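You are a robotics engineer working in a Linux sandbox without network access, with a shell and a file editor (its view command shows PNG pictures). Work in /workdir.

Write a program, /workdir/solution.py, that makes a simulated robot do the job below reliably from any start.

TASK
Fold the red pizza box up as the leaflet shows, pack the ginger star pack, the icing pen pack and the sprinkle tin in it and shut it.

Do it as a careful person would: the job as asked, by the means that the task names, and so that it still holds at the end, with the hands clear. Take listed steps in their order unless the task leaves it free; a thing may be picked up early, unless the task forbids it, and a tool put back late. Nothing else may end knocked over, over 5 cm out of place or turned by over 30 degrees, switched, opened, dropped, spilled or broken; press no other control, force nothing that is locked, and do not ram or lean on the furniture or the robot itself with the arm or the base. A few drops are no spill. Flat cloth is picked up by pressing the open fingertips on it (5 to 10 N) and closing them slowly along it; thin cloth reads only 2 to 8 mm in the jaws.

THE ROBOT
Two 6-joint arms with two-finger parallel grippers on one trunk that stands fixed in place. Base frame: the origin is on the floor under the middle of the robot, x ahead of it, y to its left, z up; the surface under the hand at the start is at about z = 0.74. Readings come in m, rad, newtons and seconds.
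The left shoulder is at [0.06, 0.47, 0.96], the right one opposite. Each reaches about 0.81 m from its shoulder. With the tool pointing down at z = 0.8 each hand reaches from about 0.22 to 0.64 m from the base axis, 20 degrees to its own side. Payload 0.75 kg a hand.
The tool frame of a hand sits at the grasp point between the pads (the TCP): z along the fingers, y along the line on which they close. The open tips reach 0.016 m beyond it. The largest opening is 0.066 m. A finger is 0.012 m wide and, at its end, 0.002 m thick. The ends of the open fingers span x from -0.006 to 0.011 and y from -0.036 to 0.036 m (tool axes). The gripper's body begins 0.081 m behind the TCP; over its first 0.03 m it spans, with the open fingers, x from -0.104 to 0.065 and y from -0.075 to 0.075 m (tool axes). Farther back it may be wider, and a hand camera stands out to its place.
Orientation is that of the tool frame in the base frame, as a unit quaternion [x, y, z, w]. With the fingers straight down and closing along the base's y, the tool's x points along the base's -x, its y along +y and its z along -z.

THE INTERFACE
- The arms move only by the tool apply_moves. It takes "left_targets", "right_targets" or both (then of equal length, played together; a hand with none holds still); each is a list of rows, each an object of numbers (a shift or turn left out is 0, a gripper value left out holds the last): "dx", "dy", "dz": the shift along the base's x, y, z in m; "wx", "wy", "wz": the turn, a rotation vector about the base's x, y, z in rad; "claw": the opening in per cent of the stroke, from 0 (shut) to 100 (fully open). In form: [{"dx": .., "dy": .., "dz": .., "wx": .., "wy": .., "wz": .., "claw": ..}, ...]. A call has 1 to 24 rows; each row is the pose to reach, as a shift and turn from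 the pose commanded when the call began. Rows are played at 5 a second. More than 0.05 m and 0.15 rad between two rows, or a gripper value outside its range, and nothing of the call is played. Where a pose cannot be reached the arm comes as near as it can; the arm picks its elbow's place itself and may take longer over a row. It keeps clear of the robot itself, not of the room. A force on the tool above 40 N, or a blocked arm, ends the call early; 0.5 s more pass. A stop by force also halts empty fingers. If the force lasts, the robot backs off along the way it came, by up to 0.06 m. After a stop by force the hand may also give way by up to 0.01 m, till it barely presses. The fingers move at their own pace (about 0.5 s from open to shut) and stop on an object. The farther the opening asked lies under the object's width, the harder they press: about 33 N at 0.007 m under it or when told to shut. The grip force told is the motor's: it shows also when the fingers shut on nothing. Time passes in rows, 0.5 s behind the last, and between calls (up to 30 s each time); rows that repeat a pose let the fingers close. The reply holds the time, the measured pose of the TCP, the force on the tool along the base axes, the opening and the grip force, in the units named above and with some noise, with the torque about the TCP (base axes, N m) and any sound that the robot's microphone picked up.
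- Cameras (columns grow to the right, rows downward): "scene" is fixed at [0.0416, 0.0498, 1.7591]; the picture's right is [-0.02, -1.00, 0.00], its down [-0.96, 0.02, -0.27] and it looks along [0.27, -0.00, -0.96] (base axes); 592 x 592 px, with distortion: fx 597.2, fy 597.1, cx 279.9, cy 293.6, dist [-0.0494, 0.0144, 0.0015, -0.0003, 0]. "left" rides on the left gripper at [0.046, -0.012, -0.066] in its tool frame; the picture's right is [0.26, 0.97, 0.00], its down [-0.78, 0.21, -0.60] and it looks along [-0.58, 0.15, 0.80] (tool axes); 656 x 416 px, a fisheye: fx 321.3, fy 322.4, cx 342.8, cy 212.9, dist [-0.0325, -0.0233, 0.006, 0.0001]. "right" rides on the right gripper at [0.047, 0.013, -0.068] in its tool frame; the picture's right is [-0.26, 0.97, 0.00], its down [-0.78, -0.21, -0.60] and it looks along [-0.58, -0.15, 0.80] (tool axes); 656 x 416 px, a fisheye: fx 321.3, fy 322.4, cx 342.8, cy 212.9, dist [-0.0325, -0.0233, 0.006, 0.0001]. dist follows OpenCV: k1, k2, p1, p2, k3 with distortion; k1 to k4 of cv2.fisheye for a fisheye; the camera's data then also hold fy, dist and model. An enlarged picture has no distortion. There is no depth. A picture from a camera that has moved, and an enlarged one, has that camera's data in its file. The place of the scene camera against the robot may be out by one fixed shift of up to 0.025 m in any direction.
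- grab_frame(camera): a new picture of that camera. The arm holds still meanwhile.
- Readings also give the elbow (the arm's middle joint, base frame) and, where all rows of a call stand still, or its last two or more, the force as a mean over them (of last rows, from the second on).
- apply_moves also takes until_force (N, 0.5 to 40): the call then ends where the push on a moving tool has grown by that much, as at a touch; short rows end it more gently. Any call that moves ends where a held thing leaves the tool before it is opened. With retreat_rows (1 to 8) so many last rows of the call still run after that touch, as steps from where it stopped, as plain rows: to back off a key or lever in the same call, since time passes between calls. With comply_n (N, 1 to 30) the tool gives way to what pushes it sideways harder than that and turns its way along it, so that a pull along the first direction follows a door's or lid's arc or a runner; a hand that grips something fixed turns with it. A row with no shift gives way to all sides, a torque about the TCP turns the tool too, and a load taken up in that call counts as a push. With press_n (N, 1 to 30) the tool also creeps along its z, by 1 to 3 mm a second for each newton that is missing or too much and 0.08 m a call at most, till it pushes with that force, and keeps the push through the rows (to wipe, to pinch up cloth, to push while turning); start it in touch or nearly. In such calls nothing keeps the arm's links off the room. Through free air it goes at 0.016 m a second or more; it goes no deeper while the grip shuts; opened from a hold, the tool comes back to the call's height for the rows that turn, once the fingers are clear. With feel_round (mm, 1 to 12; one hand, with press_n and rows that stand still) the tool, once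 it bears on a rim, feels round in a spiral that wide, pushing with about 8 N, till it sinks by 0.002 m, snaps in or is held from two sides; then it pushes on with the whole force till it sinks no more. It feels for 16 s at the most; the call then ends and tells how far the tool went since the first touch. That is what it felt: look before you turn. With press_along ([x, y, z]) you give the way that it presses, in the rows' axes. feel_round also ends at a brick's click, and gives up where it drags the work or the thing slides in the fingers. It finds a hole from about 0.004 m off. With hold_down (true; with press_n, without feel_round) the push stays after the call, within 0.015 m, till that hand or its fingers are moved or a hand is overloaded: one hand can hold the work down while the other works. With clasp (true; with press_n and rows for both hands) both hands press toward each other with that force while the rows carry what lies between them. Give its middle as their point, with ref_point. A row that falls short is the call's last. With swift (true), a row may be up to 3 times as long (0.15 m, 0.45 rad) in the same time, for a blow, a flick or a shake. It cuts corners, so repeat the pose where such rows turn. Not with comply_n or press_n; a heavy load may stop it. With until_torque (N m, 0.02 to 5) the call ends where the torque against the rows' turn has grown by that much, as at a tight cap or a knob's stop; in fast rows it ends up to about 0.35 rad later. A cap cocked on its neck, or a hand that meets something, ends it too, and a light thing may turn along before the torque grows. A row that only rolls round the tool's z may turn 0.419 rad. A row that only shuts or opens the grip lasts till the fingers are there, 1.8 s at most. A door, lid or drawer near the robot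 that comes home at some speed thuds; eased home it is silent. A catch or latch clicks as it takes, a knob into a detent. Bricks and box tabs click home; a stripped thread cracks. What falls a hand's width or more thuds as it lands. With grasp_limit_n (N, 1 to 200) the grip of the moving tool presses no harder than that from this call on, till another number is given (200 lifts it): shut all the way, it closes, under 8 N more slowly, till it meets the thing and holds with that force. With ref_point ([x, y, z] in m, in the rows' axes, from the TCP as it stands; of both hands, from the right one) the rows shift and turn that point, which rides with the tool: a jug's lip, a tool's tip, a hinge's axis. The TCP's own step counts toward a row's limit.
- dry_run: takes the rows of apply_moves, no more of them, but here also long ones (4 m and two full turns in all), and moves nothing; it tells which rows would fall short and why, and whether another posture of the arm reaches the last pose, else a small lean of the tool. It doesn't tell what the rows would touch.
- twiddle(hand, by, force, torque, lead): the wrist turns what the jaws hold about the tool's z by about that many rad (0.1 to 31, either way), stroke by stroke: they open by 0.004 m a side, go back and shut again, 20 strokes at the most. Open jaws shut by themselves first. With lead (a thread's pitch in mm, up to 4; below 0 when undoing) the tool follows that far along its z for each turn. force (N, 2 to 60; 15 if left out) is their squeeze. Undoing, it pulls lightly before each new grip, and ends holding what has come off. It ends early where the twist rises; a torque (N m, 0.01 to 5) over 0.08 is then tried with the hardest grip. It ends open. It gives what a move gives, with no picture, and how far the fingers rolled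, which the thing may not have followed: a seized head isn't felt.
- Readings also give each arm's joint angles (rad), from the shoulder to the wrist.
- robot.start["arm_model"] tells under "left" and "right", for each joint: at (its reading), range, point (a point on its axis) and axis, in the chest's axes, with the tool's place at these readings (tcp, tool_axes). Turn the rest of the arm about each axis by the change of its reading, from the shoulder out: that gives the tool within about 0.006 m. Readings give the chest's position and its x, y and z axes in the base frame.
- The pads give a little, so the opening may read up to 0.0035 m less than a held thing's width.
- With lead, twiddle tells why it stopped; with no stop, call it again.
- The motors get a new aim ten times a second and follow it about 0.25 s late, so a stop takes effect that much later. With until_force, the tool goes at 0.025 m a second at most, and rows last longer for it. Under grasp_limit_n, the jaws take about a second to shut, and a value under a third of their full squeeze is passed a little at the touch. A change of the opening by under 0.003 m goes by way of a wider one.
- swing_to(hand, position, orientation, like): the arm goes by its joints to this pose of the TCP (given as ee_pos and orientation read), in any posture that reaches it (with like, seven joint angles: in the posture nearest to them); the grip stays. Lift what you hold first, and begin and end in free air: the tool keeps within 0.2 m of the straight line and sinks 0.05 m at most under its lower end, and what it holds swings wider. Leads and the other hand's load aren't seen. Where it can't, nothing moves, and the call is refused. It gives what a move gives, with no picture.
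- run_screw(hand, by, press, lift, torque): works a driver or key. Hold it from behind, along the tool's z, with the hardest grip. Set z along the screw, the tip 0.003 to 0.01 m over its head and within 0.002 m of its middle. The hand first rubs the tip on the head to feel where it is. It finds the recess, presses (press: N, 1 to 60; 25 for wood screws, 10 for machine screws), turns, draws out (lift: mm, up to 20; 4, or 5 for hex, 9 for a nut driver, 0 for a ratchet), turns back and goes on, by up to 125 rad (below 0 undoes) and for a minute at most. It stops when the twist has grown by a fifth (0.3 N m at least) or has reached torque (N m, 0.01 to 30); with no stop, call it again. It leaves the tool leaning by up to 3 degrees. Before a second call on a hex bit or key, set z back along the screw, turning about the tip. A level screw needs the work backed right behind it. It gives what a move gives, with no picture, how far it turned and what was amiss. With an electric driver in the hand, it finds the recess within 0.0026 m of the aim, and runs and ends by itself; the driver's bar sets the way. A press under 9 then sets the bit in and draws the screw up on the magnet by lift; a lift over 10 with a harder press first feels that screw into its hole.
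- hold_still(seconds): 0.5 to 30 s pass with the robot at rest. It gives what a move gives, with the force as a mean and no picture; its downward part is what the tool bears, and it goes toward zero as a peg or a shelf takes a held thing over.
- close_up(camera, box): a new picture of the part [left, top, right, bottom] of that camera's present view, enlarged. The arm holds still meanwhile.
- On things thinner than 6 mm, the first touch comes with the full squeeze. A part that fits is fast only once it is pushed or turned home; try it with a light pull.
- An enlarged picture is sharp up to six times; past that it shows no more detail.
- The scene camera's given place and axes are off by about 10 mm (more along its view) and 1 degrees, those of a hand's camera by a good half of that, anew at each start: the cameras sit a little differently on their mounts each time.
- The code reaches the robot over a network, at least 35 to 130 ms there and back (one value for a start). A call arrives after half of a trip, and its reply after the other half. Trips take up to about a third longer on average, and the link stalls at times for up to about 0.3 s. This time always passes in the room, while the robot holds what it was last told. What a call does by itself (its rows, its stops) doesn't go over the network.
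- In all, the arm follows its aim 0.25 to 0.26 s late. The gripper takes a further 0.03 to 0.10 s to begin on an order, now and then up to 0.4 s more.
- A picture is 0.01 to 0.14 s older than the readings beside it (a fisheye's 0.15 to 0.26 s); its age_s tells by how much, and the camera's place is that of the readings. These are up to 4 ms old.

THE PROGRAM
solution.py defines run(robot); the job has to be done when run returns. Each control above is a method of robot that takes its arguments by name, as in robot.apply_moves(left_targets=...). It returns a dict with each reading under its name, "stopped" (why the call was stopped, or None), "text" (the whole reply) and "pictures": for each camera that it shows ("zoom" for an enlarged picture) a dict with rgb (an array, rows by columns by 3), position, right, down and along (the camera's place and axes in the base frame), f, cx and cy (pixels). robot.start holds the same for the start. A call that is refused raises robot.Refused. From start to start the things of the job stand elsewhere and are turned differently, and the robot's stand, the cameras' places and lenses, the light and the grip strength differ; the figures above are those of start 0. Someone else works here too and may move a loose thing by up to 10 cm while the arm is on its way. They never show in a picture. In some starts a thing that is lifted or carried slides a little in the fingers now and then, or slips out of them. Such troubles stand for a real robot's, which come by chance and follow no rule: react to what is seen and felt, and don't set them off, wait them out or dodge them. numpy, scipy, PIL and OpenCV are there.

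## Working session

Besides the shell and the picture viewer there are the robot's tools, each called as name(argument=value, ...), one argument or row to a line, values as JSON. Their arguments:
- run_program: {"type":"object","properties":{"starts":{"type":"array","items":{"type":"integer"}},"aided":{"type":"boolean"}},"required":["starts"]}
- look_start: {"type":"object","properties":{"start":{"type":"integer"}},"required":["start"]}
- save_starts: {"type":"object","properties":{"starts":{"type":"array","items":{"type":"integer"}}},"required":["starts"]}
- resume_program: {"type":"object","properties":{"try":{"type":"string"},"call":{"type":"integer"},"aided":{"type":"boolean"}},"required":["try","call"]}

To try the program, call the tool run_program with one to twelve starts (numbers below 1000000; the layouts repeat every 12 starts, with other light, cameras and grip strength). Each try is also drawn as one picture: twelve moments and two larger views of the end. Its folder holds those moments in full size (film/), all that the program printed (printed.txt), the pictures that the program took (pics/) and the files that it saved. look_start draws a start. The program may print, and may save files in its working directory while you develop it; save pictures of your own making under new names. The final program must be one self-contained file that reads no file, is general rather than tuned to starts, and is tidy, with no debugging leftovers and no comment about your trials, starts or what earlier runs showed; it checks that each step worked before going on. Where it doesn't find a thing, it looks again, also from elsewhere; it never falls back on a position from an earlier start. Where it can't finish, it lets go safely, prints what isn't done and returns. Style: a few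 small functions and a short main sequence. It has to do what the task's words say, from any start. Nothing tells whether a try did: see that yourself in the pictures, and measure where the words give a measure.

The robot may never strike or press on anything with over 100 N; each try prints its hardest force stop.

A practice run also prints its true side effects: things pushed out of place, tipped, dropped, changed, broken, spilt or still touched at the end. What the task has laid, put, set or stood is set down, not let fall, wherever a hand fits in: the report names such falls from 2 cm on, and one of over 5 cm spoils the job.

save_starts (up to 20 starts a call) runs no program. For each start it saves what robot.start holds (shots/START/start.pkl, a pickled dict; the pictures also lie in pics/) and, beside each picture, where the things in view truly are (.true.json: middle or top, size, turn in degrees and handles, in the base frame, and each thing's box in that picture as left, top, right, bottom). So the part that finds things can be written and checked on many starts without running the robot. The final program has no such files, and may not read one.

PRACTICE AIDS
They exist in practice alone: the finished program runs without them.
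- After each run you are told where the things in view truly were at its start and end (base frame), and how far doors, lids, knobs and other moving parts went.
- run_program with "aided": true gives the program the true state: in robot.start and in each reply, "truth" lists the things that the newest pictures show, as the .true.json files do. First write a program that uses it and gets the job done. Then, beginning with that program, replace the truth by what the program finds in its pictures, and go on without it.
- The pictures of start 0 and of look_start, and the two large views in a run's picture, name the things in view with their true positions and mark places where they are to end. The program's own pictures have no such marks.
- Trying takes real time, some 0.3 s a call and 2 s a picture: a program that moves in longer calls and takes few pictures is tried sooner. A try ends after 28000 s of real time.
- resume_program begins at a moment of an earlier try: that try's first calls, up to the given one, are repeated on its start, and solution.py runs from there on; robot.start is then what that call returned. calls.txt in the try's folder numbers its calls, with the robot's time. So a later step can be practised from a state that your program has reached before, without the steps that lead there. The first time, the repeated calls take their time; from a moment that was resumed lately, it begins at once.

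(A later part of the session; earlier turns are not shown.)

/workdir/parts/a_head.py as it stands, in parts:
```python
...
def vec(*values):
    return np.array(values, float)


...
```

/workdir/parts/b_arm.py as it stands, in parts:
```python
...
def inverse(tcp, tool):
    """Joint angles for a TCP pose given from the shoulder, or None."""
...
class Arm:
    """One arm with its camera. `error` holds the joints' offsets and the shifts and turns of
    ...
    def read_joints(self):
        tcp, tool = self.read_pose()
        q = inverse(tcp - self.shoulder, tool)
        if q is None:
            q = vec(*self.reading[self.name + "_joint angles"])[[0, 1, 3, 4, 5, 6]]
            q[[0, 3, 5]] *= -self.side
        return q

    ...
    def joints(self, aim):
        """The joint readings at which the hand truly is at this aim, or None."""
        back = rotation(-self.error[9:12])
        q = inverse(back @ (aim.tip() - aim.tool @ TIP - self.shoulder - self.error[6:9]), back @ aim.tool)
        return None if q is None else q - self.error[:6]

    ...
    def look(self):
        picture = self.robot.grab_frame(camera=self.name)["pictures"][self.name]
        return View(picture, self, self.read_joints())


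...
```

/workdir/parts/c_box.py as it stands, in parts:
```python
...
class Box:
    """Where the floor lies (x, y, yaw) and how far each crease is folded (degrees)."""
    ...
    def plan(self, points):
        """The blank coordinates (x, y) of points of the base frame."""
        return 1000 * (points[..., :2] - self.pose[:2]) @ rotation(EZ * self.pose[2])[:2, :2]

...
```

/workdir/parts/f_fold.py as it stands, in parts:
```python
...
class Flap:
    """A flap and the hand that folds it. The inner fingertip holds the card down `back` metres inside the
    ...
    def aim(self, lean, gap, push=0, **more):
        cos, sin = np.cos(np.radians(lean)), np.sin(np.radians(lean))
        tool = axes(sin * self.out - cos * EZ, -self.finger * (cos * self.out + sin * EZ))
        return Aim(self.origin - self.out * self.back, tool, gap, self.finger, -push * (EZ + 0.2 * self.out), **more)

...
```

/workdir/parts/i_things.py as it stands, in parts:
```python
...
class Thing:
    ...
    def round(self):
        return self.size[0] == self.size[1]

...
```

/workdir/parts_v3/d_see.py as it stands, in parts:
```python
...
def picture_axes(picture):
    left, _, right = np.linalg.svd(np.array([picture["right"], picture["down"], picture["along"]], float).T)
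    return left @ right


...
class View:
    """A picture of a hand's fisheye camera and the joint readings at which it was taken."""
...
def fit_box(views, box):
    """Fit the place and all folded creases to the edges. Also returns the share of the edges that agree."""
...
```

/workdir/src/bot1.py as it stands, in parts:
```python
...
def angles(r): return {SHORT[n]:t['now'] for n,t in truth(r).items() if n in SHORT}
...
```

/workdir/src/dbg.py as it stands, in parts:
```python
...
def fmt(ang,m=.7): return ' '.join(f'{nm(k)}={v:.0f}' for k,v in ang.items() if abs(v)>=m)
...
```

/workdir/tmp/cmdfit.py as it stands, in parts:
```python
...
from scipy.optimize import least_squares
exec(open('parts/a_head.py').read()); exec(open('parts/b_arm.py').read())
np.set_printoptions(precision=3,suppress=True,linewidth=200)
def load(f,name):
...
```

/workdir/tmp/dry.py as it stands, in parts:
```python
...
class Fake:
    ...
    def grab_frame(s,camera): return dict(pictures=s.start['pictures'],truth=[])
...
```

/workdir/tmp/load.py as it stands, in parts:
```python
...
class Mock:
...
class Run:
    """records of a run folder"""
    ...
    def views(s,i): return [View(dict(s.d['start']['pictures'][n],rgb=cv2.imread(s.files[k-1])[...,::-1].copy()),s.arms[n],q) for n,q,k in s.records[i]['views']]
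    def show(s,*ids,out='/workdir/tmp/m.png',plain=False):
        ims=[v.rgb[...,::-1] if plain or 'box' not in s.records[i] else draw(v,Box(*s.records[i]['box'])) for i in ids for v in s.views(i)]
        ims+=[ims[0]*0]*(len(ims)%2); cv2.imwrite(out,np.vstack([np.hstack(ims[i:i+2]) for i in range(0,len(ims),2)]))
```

```bash
cd /workdir && cat runs/047_start21/log.txt | cut -c1-260
```

```text
began 02:00:59
[ -3   1   3   6 -24 -22  -1  -1   0   2  -3  -1   5  -2   4  -6   4   5]
[  5   8   0 -24 -10   4   3  -2   1  -1  -8   2  -3  -3  10   0   3  -4]
 => #0 t158 q0.99 423 2 3  | T  | err  
drag_box => #1 t182 q0.88 393 -119 7  | T  | err  
raise_flap side- c0 w62 G6, c1 w62 G16, l14 w51 G0, => #2 t231 q0.94 409 -118 7 side-=15 | T side-=14 | err  
drag_box => #3 t246 q0.88 386 -141 9  | T  | err [-1  3  0] 
raise_flap side- c14 w59 G2, c14 w58 G10, l27 w50 G0, => #4 t279 q0.80 408 -135 10 side-=24 | T side-=27 | err [0 4 0] 
raise_flap side- c27 w55 G2, c31 w52 G4, c37 w48 G4, l92 w38 G0, => #5 t312 q0.79 423 -132 11 side-=43 | T side-=45 | err [1 3 0] ear--=-4
drag_box => #6 t328 q0.72 389 -141 12  | T  | err [0 3 0] ear--=-4
turn_box => #7 t376 q0.93 388 -146 11  | T  | err  
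raise_flap side- o140 w15 G10, => #8 t402 q0.80 395 -142 11 side-=72 | T side-=71 | err  
carry_box => #9 t424 q0.69 393 -140 -1  | T  | err  
raise_flap side- o141 w22 G6, d142 w21 G4, => #10 t477 q0.92 406 -139 -1 side-=85 | T side-=84 ear--=-4 ear-+=-4 | err  
raise_flap side+ c0 w59 G4, c0 w57 G6, c1 w54 G12, l47 w52 G4, => #11 t515 q0.83 407 -134 -2 side+=16 | T side+=19 | err [1 3 0] 
raise_flap side+ c19 w58 G4, l63 w53 G0, => #12 t555 q0.70 406 -132 -3 side+=24 | T side+=29 | err [1 3 0] side+=-5 ear+-=4
raise_flap side+ c29 w55 G2, c29 w51 G2, c30 w49 G6, l80 w44 G3, => #13 t599 q0.68 403 -131 -4 side+=44 | T side+=39 | err [1 2 0] ear--=-4 side+=5
raise_flap side+ o129 w13 G0, => #14 t638 q0.71 390 -131 -5 side+=69 | T side+=67 | err  ear+-=-4
raise_flap side+ o140 w23 G6, d142 w22 G3, => #15 t697 q0.93 378 -133 -3 side+=84 | T ear++=-4 side+=84 ear+-=-4 | err  
carry_box => #16 t720 q0.86 405 -123 -0  | T  | err [0 3 0] 
press_side side-
     insist 9 side-=148 ear--=-27 ear-+=-27 | r [-44  24  29] e[ 2 -3  1] w0 G25 F[-10  -8  14]
     swept  | r [-44  24  29] e[ 2 -3  1] w0 G25 F[-10  -8  14] => #17 t766 q0.93 405 -124 0 side-=87 | T side-=87 ear--=-11 ear-+=-11 | err  
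press_side side+
     insist 9 ear++=-17 side+=144 ear+-=-17 | r [49 22 30] e[ 4 -4  2] w0 G25 F[9 2 8]
     insist 14 ear++=-20 ear+-=-21 | r [47 22 29] e[ 3 -4  2] w0 G25 F[12  4 10]
     insist 18 ear++=-26 side+=148 ear+-=-26 | r [46 21 27] e[ 1 -5  0] w0 G26 F[ 8  0 14]
     swept  | r [46 21 27] e[ 1 -5  0] w0 G26 F[ 8  0 14] => #18 t816 q0.92 404 -123 0 side+=87 | T ear++=-10 side+=87 ear+-=-10 | err  
carry_box => #19 t853 q0.88 395 -40 -0  | T  | err  
turn_ear ear+-
     swept ear+-=166 | r [ 78 -46  22] e[ 2 -2  0] w14 G0 F[-7 -7  2] => #20 t914 q0.88 393 -38 -0 ear+-=93 | T side+=82 ear+-=91 | err  
turn_ear ear--
     swept side-=90 ear--=165 | r [-75 -45  21] e[ 1 -1 -1] w15 G1 F[-3 -6  3] => #21 t981 q0.91 392 -37 -0 ear--=91 | T side-=82 ear--=90 | err  
turn_ear ear++
     swept ear++=166 side+=89 | l [77 45 23] e[1 2 1] w13 G1 F[-5  5  2] => #22 t1044 q0.84 393 -36 -0 ear++=96 | T ear++=93 side+=84 | err  
turn_ear ear-+
     swept side-=88 ear-+=167 | l [-76  42  23] e[ 0 -3  0] w14 G1 F[-3  5  1] => #23 t1091 q0.86 393 -37 -0 ear-+=97 | T side-=82 ear-+=94 | err  
roll_frontcarry_box [c 0.6]
     rolled side-=90 inner=78 top=86 front=89 ear-+=90 ear++=90 side+=90 | l [-3 79 24] e[ 0 -7  7] w17 G26 F[ 5 -4  2] <HEARD click, click>
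     rocked inner=101 top=80 | l [-3 83 22] e[ 1 -4  5] w8 G25 F[ 6 -6  0] => #24 t1178 q0.83 393 -44 -1 front=91 top=48 inner=76 | T inner=100 top=79 front=90 | err  inner=-24 top=-31 ear-+=7 ear++=6
roll_front [c 0.6]
     rolled  | l [-2 83 12] e[-2  1 -6] w8 G19 F[ 5 -7  1] => #25 t1259 q0.77 393 -44 -1 front=91 top=53 inner=72 | T inner=98 top=81 front=90 | err  inner=-27 top=-27 ear-+=6 ear++=6
roll_front [c 0.6]
     rolled  | l [-1 83 13] e[-2  0 -4] w9 G14 F[ 4 -6  0] => #26 t1343 q0.81 391 -47 -1 front=89 top=50 inner=71 | T inner=98 top=81 front=90 | err  inner=-27 ear--=4 top=-31 ear-+=6 ear++=6 ear+-=4
roll_front [c 0.6]
     rolled  | l [-1 83 14] e[-2  1 -3] w9 G16 F[ 5 -5  0] => #27 t1429 q0.84 390 -48 -1 front=90 top=51 inner=71 | T inner=98 top=81 front=90 | err  inner=-27 ear--=4 top=-30 ear-+=6 ear++=6 ear+-=4
roll_front [c 0.6]
     rolled  | l [ 0 83 14] e[-1  1 -4] w8 G21 F[ 6 -6  0] => #28 t1510 q0.83 389 -49 -1 front=90 top=50 inner=71 | T inner=98 top=81 front=90 | err  inner=-27 top=-32 ear-+=5 ear++=6 ear+-=4
roll_front [c 0.6]
     rolled  | l [-1 83 14] e[-1  1 -3] w9 G21 F[ 5 -6  1] => #29 t1591 q0.86 388 -50 -1 front=90 top=44 inner=89 | T inner=98 top=81 front=90 | err  inner=-9 top=-37 ear-+=5 ear++=6 ear+-=4

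END t1612 real1200 side-=89 inner=98 ear--=90 top=81 front=90 ear-+=90 ear++=90 side+=89 ear+-=90 true [200. 356.] z13 yaw-7 tilt0 true [ 46. 346.] z10 yaw-63 tilt0 true [-58. 309.] z13 yaw74 tilt0
```

```bash
cd /workdir; for s in 22 17 23; do echo == $s; grep -c raise_flap runs/047_start$s/log.txt; grep "turn_box\|drag_box\|STOP\|REACH" runs/047_start$s/log.txt | cut -c1-200; grep -A50 -m1 roll_front runs/047_start$s/log.txt | cut -c1-230 | head -24; done
```

```text
== 22
15
drag_box => #1 t178 q0.98 393 -139 7  | T  | err  
drag_box => #5 t290 q0.91 387 -139 11  | T  | err [-1  2  0] 
drag_box => #8 t391 q0.95 389 -142 11  | T  | err  
     rolled side-=92 front=91 ear-+=138 top=2 inner=101 ear++=116 | l [ 0 68 53] e[  1 -15  36] w34 G25 F[-3  3 24] <STOP row 11 (left hand): the force on the tool passed its limit at 40>
     rocked top=10 inner=103 | l [-1 75 56] e[ 2 -9 38] w17 G26 F[-6  5 27] <STOP row 11 (left hand): the force on the tool passed its limit at 40>
     rocked top=8 inner=100 | l [ 0 76 57] e[ 4 -8 40] w16 G25 F[-7  8 29] <STOP row 11 (left hand): the force on the tool passed its limit at 40>
roll_frontcarry_box [c 0.6]
     rolled side-=90 front=89 ear-+=90 top=90 inner=72 side+=90 | l [ 0 78 26] e[ 1 -7  9] w18 G23 F[ 6 -7  4]
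     rocked top=69 inner=111 | l [ 1 82 24] e[ 2 -3  6] w8 G23 F[ 6 -8  2] => #28 t1309 q0.96 389 -41 -0 front=53 top=69 inner=39 | T side-=86 front=52 top=52 inner=60 side+=87 | err  ear-+=7 top=18 inner=-21 ear++=5
roll_front [c 0.6]
     rolled side-=92 front=91 ear-+=138 top=2 inner=101 ear++=116 | l [ 0 68 53] e[  1 -15  36] w34 G25 F[-3  3 24] <STOP row 11 (left hand): the force on the tool passed its limit at 40>
     rocked ear-+=133 top=20 inner=85 ear++=94 | l [ 1 72 53] e[0 0 0] w31 G13 F[ 3 -4  3] => #29 t1376 q0.93 391 -42 -1 front=55 top=2 inner=84 | T side-=86 front=53 ear-+=92 top=29 inner=60 ear++=91 | err  top=-27 inner=24
roll_front [c 0.6]
     rolled side-=92 front=91 ear-+=116 top=4 inner=108 ear++=105 | l [-2 71 51] e[  1 -13  33] w29 G25 F[-6  7 22]
     rocked top=10 inner=103 | l [-1 75 56] e[ 2 -9 38] w17 G26 F[-6  5 27] <STOP row 11 (left hand): the force on the tool passed its limit at 40>
     rocked top=22 inner=92 | l [-1 78 57] e[0 0 0] w12 G25 F[ 2 -2  5] => #30 t1448 q0.88 394 -46 -2 front=55 top=56 inner=51 | T side-=86 front=53 ear-+=92 top=29 inner=62 ear++=91 | err  top=27 inner=-12
roll_front [c 0.7] [c 0.6]
     rolled side-=92 front=91 ear-+=126 top=0 inner=106 ear++=110 | l [ 0 70 53] e[  1 -15  35] w32 G25 F[-4  3 21]
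     rocked ear-+=114 top=55 inner=46 ear++=116 | l [ 1 76 58] e[ 2 -9 41] w9 G24 F[-6  5 28] => #31 t1519 q0.83 395 -50 -3 front=54 top=17 inner=71 | T side-=86 front=53 ear-+=92 top=28 inner=62 ear++=91 | err  top=-10 inner=9
roll_front [c 0.7] [c 0.5]
     rolled side-=92 front=91 ear-+=109 top=3 inner=114 ear++=100 | l [-1 72 49] e[  1 -12  32] w26 G25 F[-5  6 20]
     rocked ear-+=90 top=37 inner=128 ear++=90 | l [ 1 81 48] e[ 5 -3 31] w9 G25 F[-3  4 20] => #32 t1588 q0.88 395 -53 -3 front=56 top=76 inner=20 | T side-=86 front=54 top=29 inner=74 | err  ear-+=6 top=48 inner=-53 ear++=4
roll_front [c 0.6] [c 0.5]
     rolled side-=92 front=91 ear-+=123 top=-4 inner=111 ear++=108 | l [-1 68 51] e[  1 -14  34] w32 G25 F[-4  6 21]
     rocked top=8 inner=100 | l [ 0 76 57] e[ 4 -8 40] w16 G25 F[-7  8 29] <STOP row 11 (left hand): the force on the tool passed its limit at 40>
     rocked ear-+=97 top=32 ear++=94 | l [ 0 78 51] e[0 0 0] w16 G4 F[ 6 -4  0] => #33 t1656 q0.92 399 -55 -4 front=54 top=72 inner=18 | T side-=86 front=53 ear-+=89 top=23 inner=72 ear++=90 | err  ear-+=6 top=49 inner=-53

END t1677 real1312 side-=86 front=53 ear-+=89 top=23 inner=72 side+=87 ear--=92 ear++=90 ear+-=91 true [114. 312.] z13 yaw-1 tilt0 true [-18. 319.] z10 yaw-87 tilt0 true [-103.  273.] z13 yaw19 tilt0
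== 17
13
turn_box => #1 t203 q0.96 427 -73 -16  | T  | err  
turn_box => #2 t251 q0.95 421 -71 -14  | T  | err  
turn_box => #3 t298 q0.93 416 -68 -11  | T  | err  
drag_box => #4 t318 q0.98 390 -143 -11  | T  | err  
drag_box => #8 t488 q0.91 386 -138 -9  | T  | err [0 3 0] 
     rocked top=22 ear++=111 | l [ 1 77 55] e[ 3 -7 38] w16 G21 F[-6  7 28] <STOP row 11 (left hand): the force on the tool passed its limit at 41>
     rocked inner=91 top=17 | l [ 3 75 56] e[  2 -10  38] w20 G21 F[-4  6 27] <STOP row 11 (left hand): the force on the tool passed its limit at 42>
roll_frontcarry_box [c 0.6]
     rolled side-=90 ear-+=90 inner=64 top=96 front=89 side+=90 ear++=90 | l [ 1 79 24] e[ 1 -5  7] w20 G18 F[ 6 -6  2]
     rocked inner=92 top=77 | l [ 2 81 28] e[ 1 -3 10] w14 G19 F[ 4 -5  5]
     rocked inner=110 top=70 | l [ 2 84 24] e[1 0 7] w8 G21 F[ 4 -6  2] => #25 t1365 q0.94 389 -47 -1 front=53 top=69 inner=39 | T side-=88 inner=58 top=54 front=51 side+=86 | err  ear-+=6 inner=-19 top=15 ear++=8
roll_front [c 0.5]
     rolled side-=92 ear-+=130 inner=94 top=12 front=91 ear++=110 | l [ 0 68 51] e[  1 -16  34] w37 G21 F[-3  1 21]
     rocked ear-+=114 inner=14 top=78 ear++=116 | l [ 4 77 58] e[ 6 -8 40] w0 G16 F[-5  7 26] => #26 t1422 q0.88 391 -49 -1 front=54 top=18 inner=68 | T side-=88 ear-+=93 inner=48 top=40 front=52 ear++=93 | err  inner=20 top=-22
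roll_front [c 0.5]
     rolled ear-+=105 inner=95 top=18 front=91 side+=92 ear++=114 | l [-1 72 50] e[  1 -13  32] w30 G20 F[-5  6 20]
     rocked top=22 ear++=111 | l [ 1 77 55] e[ 3 -7 38] w16 G21 F[-6  7 28] <STOP row 11 (left hand): the force on the tool passed its limit at 41>
     rocked inner=72 top=41 ear++=108 | l [ 0 79 57] e[0 0 0] w12 G21 F[ 3 -2  5] => #27 t1492 q0.86 396 -53 -3 front=55 top=38 inner=70 | T ear-+=93 inner=51 top=40 front=53 side+=86 ear++=86 | err  inner=19 ear++=6
roll_front [c 0.7] [c 0.5]
     rolled side-=92 ear-+=121 inner=97 top=12 front=91 ear++=105 | l [ 3 70 51] e[  3 -13  33] w32 G21 F[-2  4 19]
     rocked ear-+=112 inner=42 top=60 ear++=112 | l [ 3 78 58] e[ 5 -6 40] w11 G21 F[-6  7 28] => #28 t1562 q0.87 397 -54 -3 front=55 top=33 inner=56 | T side-=88 ear-+=93 inner=52 top=39 front=53 ear++=92 | err  inner=4 top=-6
roll_front [c 0.7] [c 0.4]
     rolled ear-+=104 inner=102 top=8 front=91 side+=92 ear++=119 | l [-1 71 50] e[ -1 -14  33] w32 G21 F[-5  6 18]
     rocked ear-+=107 inner=94 top=17 | l [ 0 77 56] e[ 2 -9 38] w18 G21 F[-6  7 26]
     rocked side-=91 ear-+=116 inner=28 top=73 ear++=112 | l [ 1 76 58] e[  6 -11  40] w0 G15 F[-2  2 24] => #29 t1623 q0.87 400 -59 -4 front=55 top=53 inner=54 | T side-=88 ear-+=92 inner=57 top=36 front=53 side+=86 ear++=88 | er
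carry_box => #30 t1663 q0.86 396 -41 -1  | T  | err  top=16
roll_front [c 0.5]
     rolled side-=92 ear-+=124 inner=96 top=12 front=91 ear++=107 | l [ 0 69 51] e[  0 -16  33] w36 G21 F[-7  8 19]
     rocked inner=91 top=17 | l [ 3 75 56] e[  2 -10  38] w20 G21 F[-4  6 27] <STOP row 11 (left hand): the force on the tool passed its limit at 42>
     rocked side-=88 ear-+=100 inner=66 top=44 front=86 ear++=104 | l [ 2 77 53] e[0 0 0] w29 G1 F[ 5 -5 -1] => #31 t1722 q0.90 396 -49 -1 front=54 top=55 inner=32 | T ear-+=92 inner=57 top=36 front=53 ear++=89 | err  inner=-25 to

== 23
9
turn_box => #1 t219 q0.93 386 -54 19  | T  | err  
turn_box => #2 t271 q0.97 394 -57 13  | T  | err  
turn_box => #3 t318 q0.88 395 -62 10  | T  | err  
drag_box => #4 t338 q0.99 391 -141 12  | T  | err  
turn_box => #6 t423 q0.96 409 -139 11  | T  | err  side-=4
drag_box => #8 t469 q0.72 393 -140 13  | T  | err  ear--=-4
turn_box => #9 t518 q0.95 394 -142 12  | T  | err  
turn_box => #10 t566 q0.94 394 -143 11  | T  | err  
     rolled ear-+=121 front=91 side-=92 top=2 inner=106 ear++=105 | l [ 3 71 51] e[  3 -13  34] w31 G27 F[-5  6 21] <STOP row 11 (left hand): the force on the tool passed its limit at 40>
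     rocked top=8 inner=106 | l [ 0 77 55] e[ 3 -7 37] w17 G27 F[-6  6 28] <STOP row 11 (left hand): the force on the tool passed its limit at 42>
roll_front [c 0.7]carry_box [c 0.6]
     rolled front=90 side-=88 top=61 inner=119 side+=88 | l [ 0 83 29] e[ 0  0 11] w8 G21 F[ 3 -2  7] => #25 t1268 q0.84 389 -42 -1 front=53 top=57 inner=52 | T front=52 top=32 inner=62 | err  top=25 inner=-11
roll_front [c 0.7] [c 0.6]
     rolled ear-+=121 front=91 side-=92 top=2 inner=106 ear++=105 | l [ 3 71 51] e[  3 -13  34] w31 G27 F[-5  6 21] <STOP row 11 (left hand): the force on the tool passed its limit at 40>
     rocked ear-+=107 top=23 inner=97 ear++=92 | l [ 2 74 47] e[0 0 0] w27 G10 F[ 4 -6  0] => #26 t1335 q0.89 391 -45 -1 front=53 top=21 inner=62 | T ear-+=91 front=52 side-=86 top=21 inner=62 | err  
roll_front [c 0.7] [c 0.6]
     rolled ear-+=114 front=91 side-=92 top=0 inner=112 ear++=101 | l [ 0 71 49] e[  0 -13  31] w31 G27 F[-7  7 23]
     rocked top=8 inner=106 | l [ 0 77 55] e[ 3 -7 37] w17 G27 F[-6  6 28] <STOP row 11 (left hand): the force on the tool passed its limit at 42>
     rocked ear-+=110 | l [ 0 80 56] e[0 0 0] w12 G27 F[ 3 -3  4] => #27 t1408 q0.81 396 -48 -3 front=54 top=35 inner=73 | T ear-+=91 front=52 side-=86 top=19 inner=64 ear++=91 | err [2 1 0] top=16 inner=9
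roll_front [c 0.6] [c 0.6]
     rolled ear-+=124 front=91 side-=92 top=-0 inner=107 ear++=107 | l [ 1 72 52] e[  0 -13  34] w30 G27 F[-6  7 21]
     rocked ear-+=112 top=29 inner=78 ear++=112 | l [ 1 78 58] e[ 3 -7 41] w11 G26 F[-7  8 29] => #28 t1478 q0.88 396 -52 -3 front=55 top=3 inner=79 | T ear-+=89 front=52 side-=86 top=18 inner=64 ear++=89 | err  top=-16 inner=14
roll_front [c 0.5] [c 0.5]
     rolled ear-+=101 front=91 side-=92 top=-2 inner=127 ear++=94 | l [-1 75 46] e[ 1 -9 28] w23 G27 F[-6  7 18]
     rocked ear-+=90 top=54 inner=123 ear++=90 | l [ 2 83 36] e[ 5 -4 18] w9 G20 F[ 4 -5  9] => #29 t1545 q0.86 397 -57 -4 front=53 top=74 inner=32 | T front=52 side-=86 top=20 inner=76 | err [2 0 0] top=54 inner=-43
carry_box => #30 t1586 q0.85 396 -41 -1  | T  | err  top=52 inner=-41
roll_front [c 0.7] [c 0.6]
     rolled ear-+=122 front=91 side-=92 top=-4 inner=112 ear++=106 | l [ 2 70 50] e[  2 -14  33] w32 G27 F[-4  5 20]
     rocked top=6 inner=102 | l [ 2 79 58] e[ 4 -8 40] w14 G27 F[-7  7 28] => #31 t1658 q0.89 397 -46 -2 front=55 top=-1 inner=90 | T ear-+=91 front=52 side-=86 top=14 inner=76 ear++=90 | err  top=-15 inner=14

END t1680 real1318 ear-+=91 front=52 side-=86 top=14 inner=76 ear++=90 side+=86 ear--=90 ear+-=93 true [150. 306.] z13 yaw40 tilt0 true [-51. 319.] z10 yaw-66 tilt0 true [-144.  321.] z13 yaw-67 tilt0
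```

```bash
cd /workdir && python3 - <<'EOF'
exec(open('tmp/load.py').read())
r=Run('047_start21'); r.show(12,24)
EOF
```

```text
(no output)
```

View /workdir/tmp/m.png

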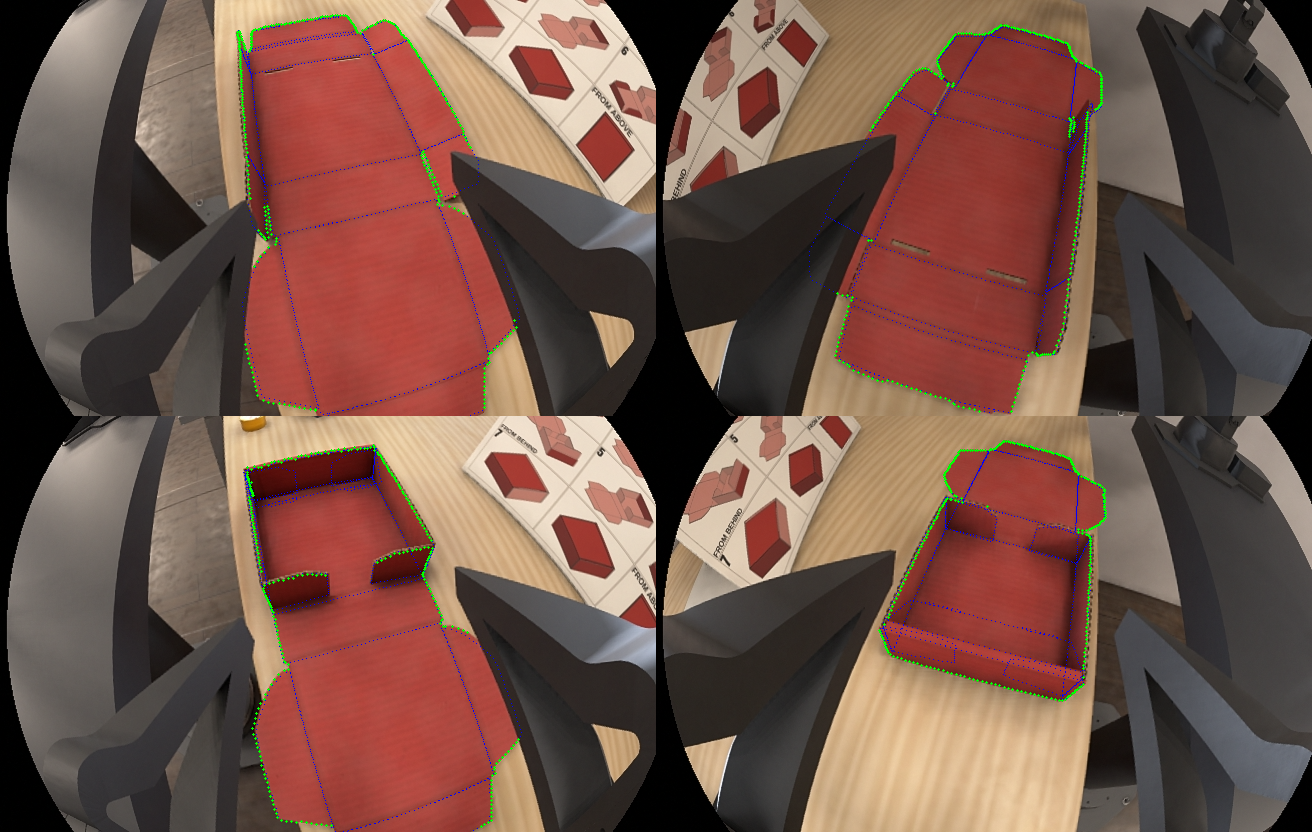

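```bash
cd /workdir
cat > tmp/trk1.py <<'EOF'
exec(open('/workdir/tmp/load.py').read())
r=Run(sys.argv[1])
for i in eval(sys.argv[2]):
    R=r.records[i]; vs=r.views(i); t=Box(R['true'][0],{k:a for k,a in R['true'][1].items() if k in R['box'][1]}); out=[]
    for v in ([vs[0]],[vs[1]],vs):
        b,q=fit_box(v,t); out.append('%s q%.2f %s'%(((b.pose-t.pose)*vec(1e3,1e3,57)).round(1),q,fmt({k:a-t.angles[k] for k,a in b.angles.items()},2.5)))
    print(i,*out,'| was %.2f'%R['share'],((R['box'][0]-t.pose)*vec(1e3,1e3,57)).round(1),fmt({k:a for k,a in R['true'][1].items() if k not in t.angles},.5),sep=' | ')
EOF
python3 tmp/trk1.py 047_start21 "range(0,24,2)"
```

```text
0 | [-0.2  0.1 -0.1] q0.96  | [0.1 0.2 0. ] q0.98  | [-0.1  0.2 -0.1] q0.99  | | was 0.99 | [-0.1  0.2 -0.1] | 
2 | [ 0.4  0.7 -0.1] q0.92 ear--=-3 | [0.7 0.1 0.1] q0.97 side-=3 | [0.4 0.2 0. ] q0.93  | | was 0.94 | [0.4 0.2 0. ] | 
4 | [-0.3  1.4 -0.1] q0.91  | [1.2 4.4 0.1] q0.95  | [0.4 4.1 0. ] q0.80 side-=-3 ear--=-3 | | was 0.80 | [0.4 4.1 0. ] | front=0 ear++=1
6 | [-0.9  0.6 -0.3] q0.96  | [ 1.7  3.8 -0.2] q0.93 ear-+=-3 | [0.5 3.3 0. ] q0.73 ear--=-3 | | was 0.72 | [0.5 3.3 0. ] | 
8 | [ 0.3  1.  -0.2] q0.92  | [-1.3 -1.8 -0.3] q0.95  | [-0.6  0.2 -0.1] q0.80  | | was 0.80 | [-0.6  0.2 -0.1] | side+=0
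10 | [ 0.8  0.5 -0.3] q0.89  | [ 1.   0.4 -0.2] q0.98  | [ 0.9  0.5 -0.2] q0.92  | | was 0.92 | [ 0.9  0.5 -0.2] | 
12 | [-0.5  1.1 -0.3] q0.88 ear+-=-3 | [ 3.2  3.2 -0. ] q0.90 ear+-=3 | [ 0.8  3.  -0.1] q0.70 ear--=-3 side+=-4 ear+-=4 | | was 0.70 | [ 0.8  3.  -0.1] | front=0
14 | [-0.3  0.6  0.1] q0.92  | [2.5 2.8 0.3] q0.89  | [0.7 1.8 0. ] q0.71 ear+-=-4 | | was 0.71 | [0.7 1.9 0.1] | front=0
16 | [-0.5  0.5 -0.1] q0.94  | [0.9 3.2 0. ] q0.95  | [ 0.3  2.9 -0.1] q0.86  | | was 0.86 | [ 0.3  2.9 -0.1] | 
18 | [-1.   0.4 -0.1] q0.89  | [ 0.1 -0.6 -0. ] q0.99  | [-0.4 -0.3 -0.1] q0.92  | | was 0.92 | [-0.4 -0.3 -0.1] | top=0
20 | [ 0.1  1.2 -0.6] q0.83  | [ 0.1 -0.3 -0.5] q0.98  | [ 0.1  0.1 -0.5] q0.88  | | was 0.88 | [ 0.1  0.  -0.5] | top=0
22 | [ 0.9  2.6 -0.2] q0.83  | [ 1.   0.4 -0.1] q0.98  | [ 0.9  0.9 -0.1] q0.85  | | was 0.84 | [ 0.9  0.9 -0.1] | 
```

```bash
cd /workdir && cat > tmp/trk2.py <<'EOF'
exec(open('/workdir/tmp/load.py').read())
import json
r=Run(sys.argv[1])
for i in eval(sys.argv[2]):
    R=r.records[i]; out=[]
    for n,q,k in R['views']:
        j=json.load(open(r.files[k-1][:-3]+'json')); a=r.arms[n]; tool=picture_axes(j)@a.mount[1].T; tcp=vec(*j['position'])-tool@a.mount[0]
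        out.append('%s %s'%(q.round(2) if n=='left' else '',((inverse(tcp-a.shoulder,tool)-q)*1e3).round().astype(int)))
    print(i,*out)
print(j)
EOF
python3 tmp/trk2.py 047_start21 "range(0,24,2)"
```

```text
0  [ 3  1 -4 -6 -1  8] [-0.39  0.28  2.03 -1.53  0.94 -0.87] [ 2 -3 -1  2  1 -2]
2  [ 4 -2  2 -2 -2  5] [-0.71  0.38  1.86 -1.7   0.7  -0.92] [ 2  0 -3  5  2 -5]
4  [ 4 -1  1 -1 -2  4] [-0.71  0.38  1.86 -1.7   0.7  -0.92] [ -3   6 -10   2   0  -6]
6  [ 3 -1  0 -2  0  6] [-0.71  0.38  1.86 -1.7   0.7  -0.92] [ -4   8 -11   3   0  -8]
8  [ 4 -2 -1 -4 -2  9] [-0.75  0.4   1.8  -1.67  0.66 -1.  ] [ 4 -9  4  4 -2 -6]
10  [ 3 -4  3 -2  0  5] [-0.74  0.42  1.79 -1.68  0.66 -0.97] [ 1 -1 -1  4  2 -4]
12  [ 2  0 -1 -3  0  5] [-0.74  0.42  1.79 -1.68  0.66 -0.97] [-3  8 -9  5  1 -9]
14  [ 4 -2 -1 -3 -1  8] [-0.74  0.42  1.79 -1.68  0.66 -0.97] [ -3   8 -10   7   1 -12]
16  [ 4 -2  0 -1 -2  6] [-0.73  0.39  1.84 -1.68  0.68 -0.95] [ -1   4 -10   4   2  -7]
18  [ 4 -1 -2 -2 -1  7] [-0.69  0.4   1.81 -1.64  0.71 -0.98] [ 3 -2  2  1  1 -1]
20  [ 3  1 -3 -4 -1  7] [-0.53  0.26  2.06 -1.64  0.84 -0.85] [ 1 -2  1  0 -2 -1]
22  [ 1 -2  2 -4 -1  6] [-0.53  0.26  2.07 -1.64  0.84 -0.84] [ 1  0 -1  1  0 -2]
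{'position': [0.3844, 0.1525, 1.0166], 'right': [-0.976, -0.1495, 0.1583], 'down': [-0.2075, 0.8588, -0.4684], 'along': [-0.0659, -0.49, -0.8692], 'f': 321.3, 'cx': 342.8, 'cy': 212.9, 'fy': 322.4, 'dist': [-0.0325, -0.0233, 0.006, 0.0001], 'model': 'fisheye', 'age_s': 0.21}
```

```bash
cd /workdir && python3 - <<'EOF'
def sub(f,a,b):
    s=open(f).read(); assert a in s,(f,a); open(f,'w').write(s.replace(a,b,1))
sub('parts/b_arm.py','''        picture = self.robot.grab_frame(camera=self.name)["pictures"][self.name]
        return View(picture, self, self.read_joints())
''','''        """A new view. The joints creep at rest, so their angles are taken from the picture's own data."""
        picture = self.robot.grab_frame(camera=self.name)["pictures"][self.name]
        tool = picture_axes(picture) @ self.mount[1].T
        q = inverse(picture["position"] - tool @ self.mount[0] - self.shoulder, tool)
        return View(picture, self, self.read_joints() if q is None else q)
''')
EOF
cat > tmp/plan2.py <<'EOF'
exec(open('/workdir/tmp/load.py').read())
m=Mock(10); arms=R,L=[Arm(m,'right'),Arm(m,'left')]; R.other,L.other=L,R
def NOTE(tag,f=None): global LAST; LAST=tag
for yaw in(-50,-30,-22,-10,0,10,20,30,37,45):
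    out=[]
    for x,y in((.39,-.14),(.42,-.14),(.39,-.07),(.45,-.10),(.365,-.057),(.42,-.31)):
        b=Box(vec(x,y,np.radians(yaw)))
        try:
            f=Flap(arms,b,('side',-1)); q=f.arm.joints(f.aim(20,.055)); out.append('%s%+d %.1f q5=%.1f Y%.0f'%(f.arm.name[0],f.finger,LAST[1],q[4],b.plan(f.origin)[1]))
        except Failed: out.append('X')
    print(yaw,' | '.join('%-22s'%o for o in out))
EOF
python3 tmp/plan2.py
```

```text
-50 r-1 1.2 q5=0.9 Y-0     | r-1 1.1 q5=0.9 Y-0     | r-1 1.0 q5=0.9 Y-30    | r-1 0.9 q5=1.0 Y-30    | r-1 0.8 q5=0.9 Y-30    | r-1 1.2 q5=0.8 Y-0    
-30 r-1 1.2 q5=1.0 Y0      | r-1 0.9 q5=1.0 Y0      | r-1 0.9 q5=1.0 Y-30    | r-1 1.0 q5=1.0 Y-60    | r-1 0.4 q5=1.2 Y30     | r-1 1.2 q5=0.9 Y0     
-22 r-1 1.1 q5=1.0 Y0      | r-1 0.9 q5=1.1 Y0      | r-1 0.6 q5=1.1 Y0      | r-1 0.9 q5=1.1 Y-60    | r-1 0.4 q5=1.2 Y30     | r+1 1.0 q5=0.9 Y0     
-10 r-1 0.9 q5=1.1 Y-0     | r+1 0.8 q5=1.1 Y-0     | r-1 0.6 q5=1.1 Y-30    | r+1 0.8 q5=1.1 Y-60    | r+1 -0.1 q5=1.3 Y60    | r+1 0.9 q5=0.9 Y-0    
0 r+1 1.0 q5=1.1 Y0      | r+1 1.0 q5=1.1 Y-30    | r+1 1.0 q5=1.1 Y-60    | r+1 0.7 q5=1.2 Y-60    | r+1 -0.3 q5=1.2 Y0     | r+1 0.9 q5=1.0 Y30    
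10 r+1 0.9 q5=1.1 Y0      | r+1 0.9 q5=1.1 Y-30    | r+1 0.8 q5=1.1 Y-60    | r+1 0.5 q5=1.2 Y-60    | r+1 -0.0 q5=1.1 Y-60   | r+1 0.9 q5=1.0 Y60    
20 r+1 0.9 q5=1.1 Y-0     | r+1 0.9 q5=1.1 Y-60    | r+1 0.7 q5=1.2 Y-60    | r+1 0.3 q5=1.3 Y-60    | r+1 0.8 q5=1.2 Y-60    | r+1 0.8 q5=1.0 Y60    
30 r+1 0.9 q5=1.1 Y-0     | r+1 0.7 q5=1.2 Y-30    | r+1 0.5 q5=1.2 Y-60    | r+1 0.1 q5=1.3 Y-60    | r+1 0.6 q5=1.2 Y-60    | r+1 0.8 q5=1.0 Y-60   
37 r+1 0.9 q5=1.1 Y0      | r+1 0.6 q5=1.2 Y0      | r+1 0.4 q5=1.3 Y-60    | r+1 -0.0 q5=1.3 Y-60   | r+1 0.5 q5=1.2 Y-60    | r+1 0.8 q5=1.0 Y-30   
45 r+1 0.9 q5=1.1 Y-0     | r+1 0.6 q5=1.2 Y-0     | r+1 0.2 q5=1.3 Y-0     | r+1 -0.1 q5=1.3 Y-0    | r+1 0.4 q5=1.3 Y-60    | r+1 0.9 q5=1.0 Y-30   
```

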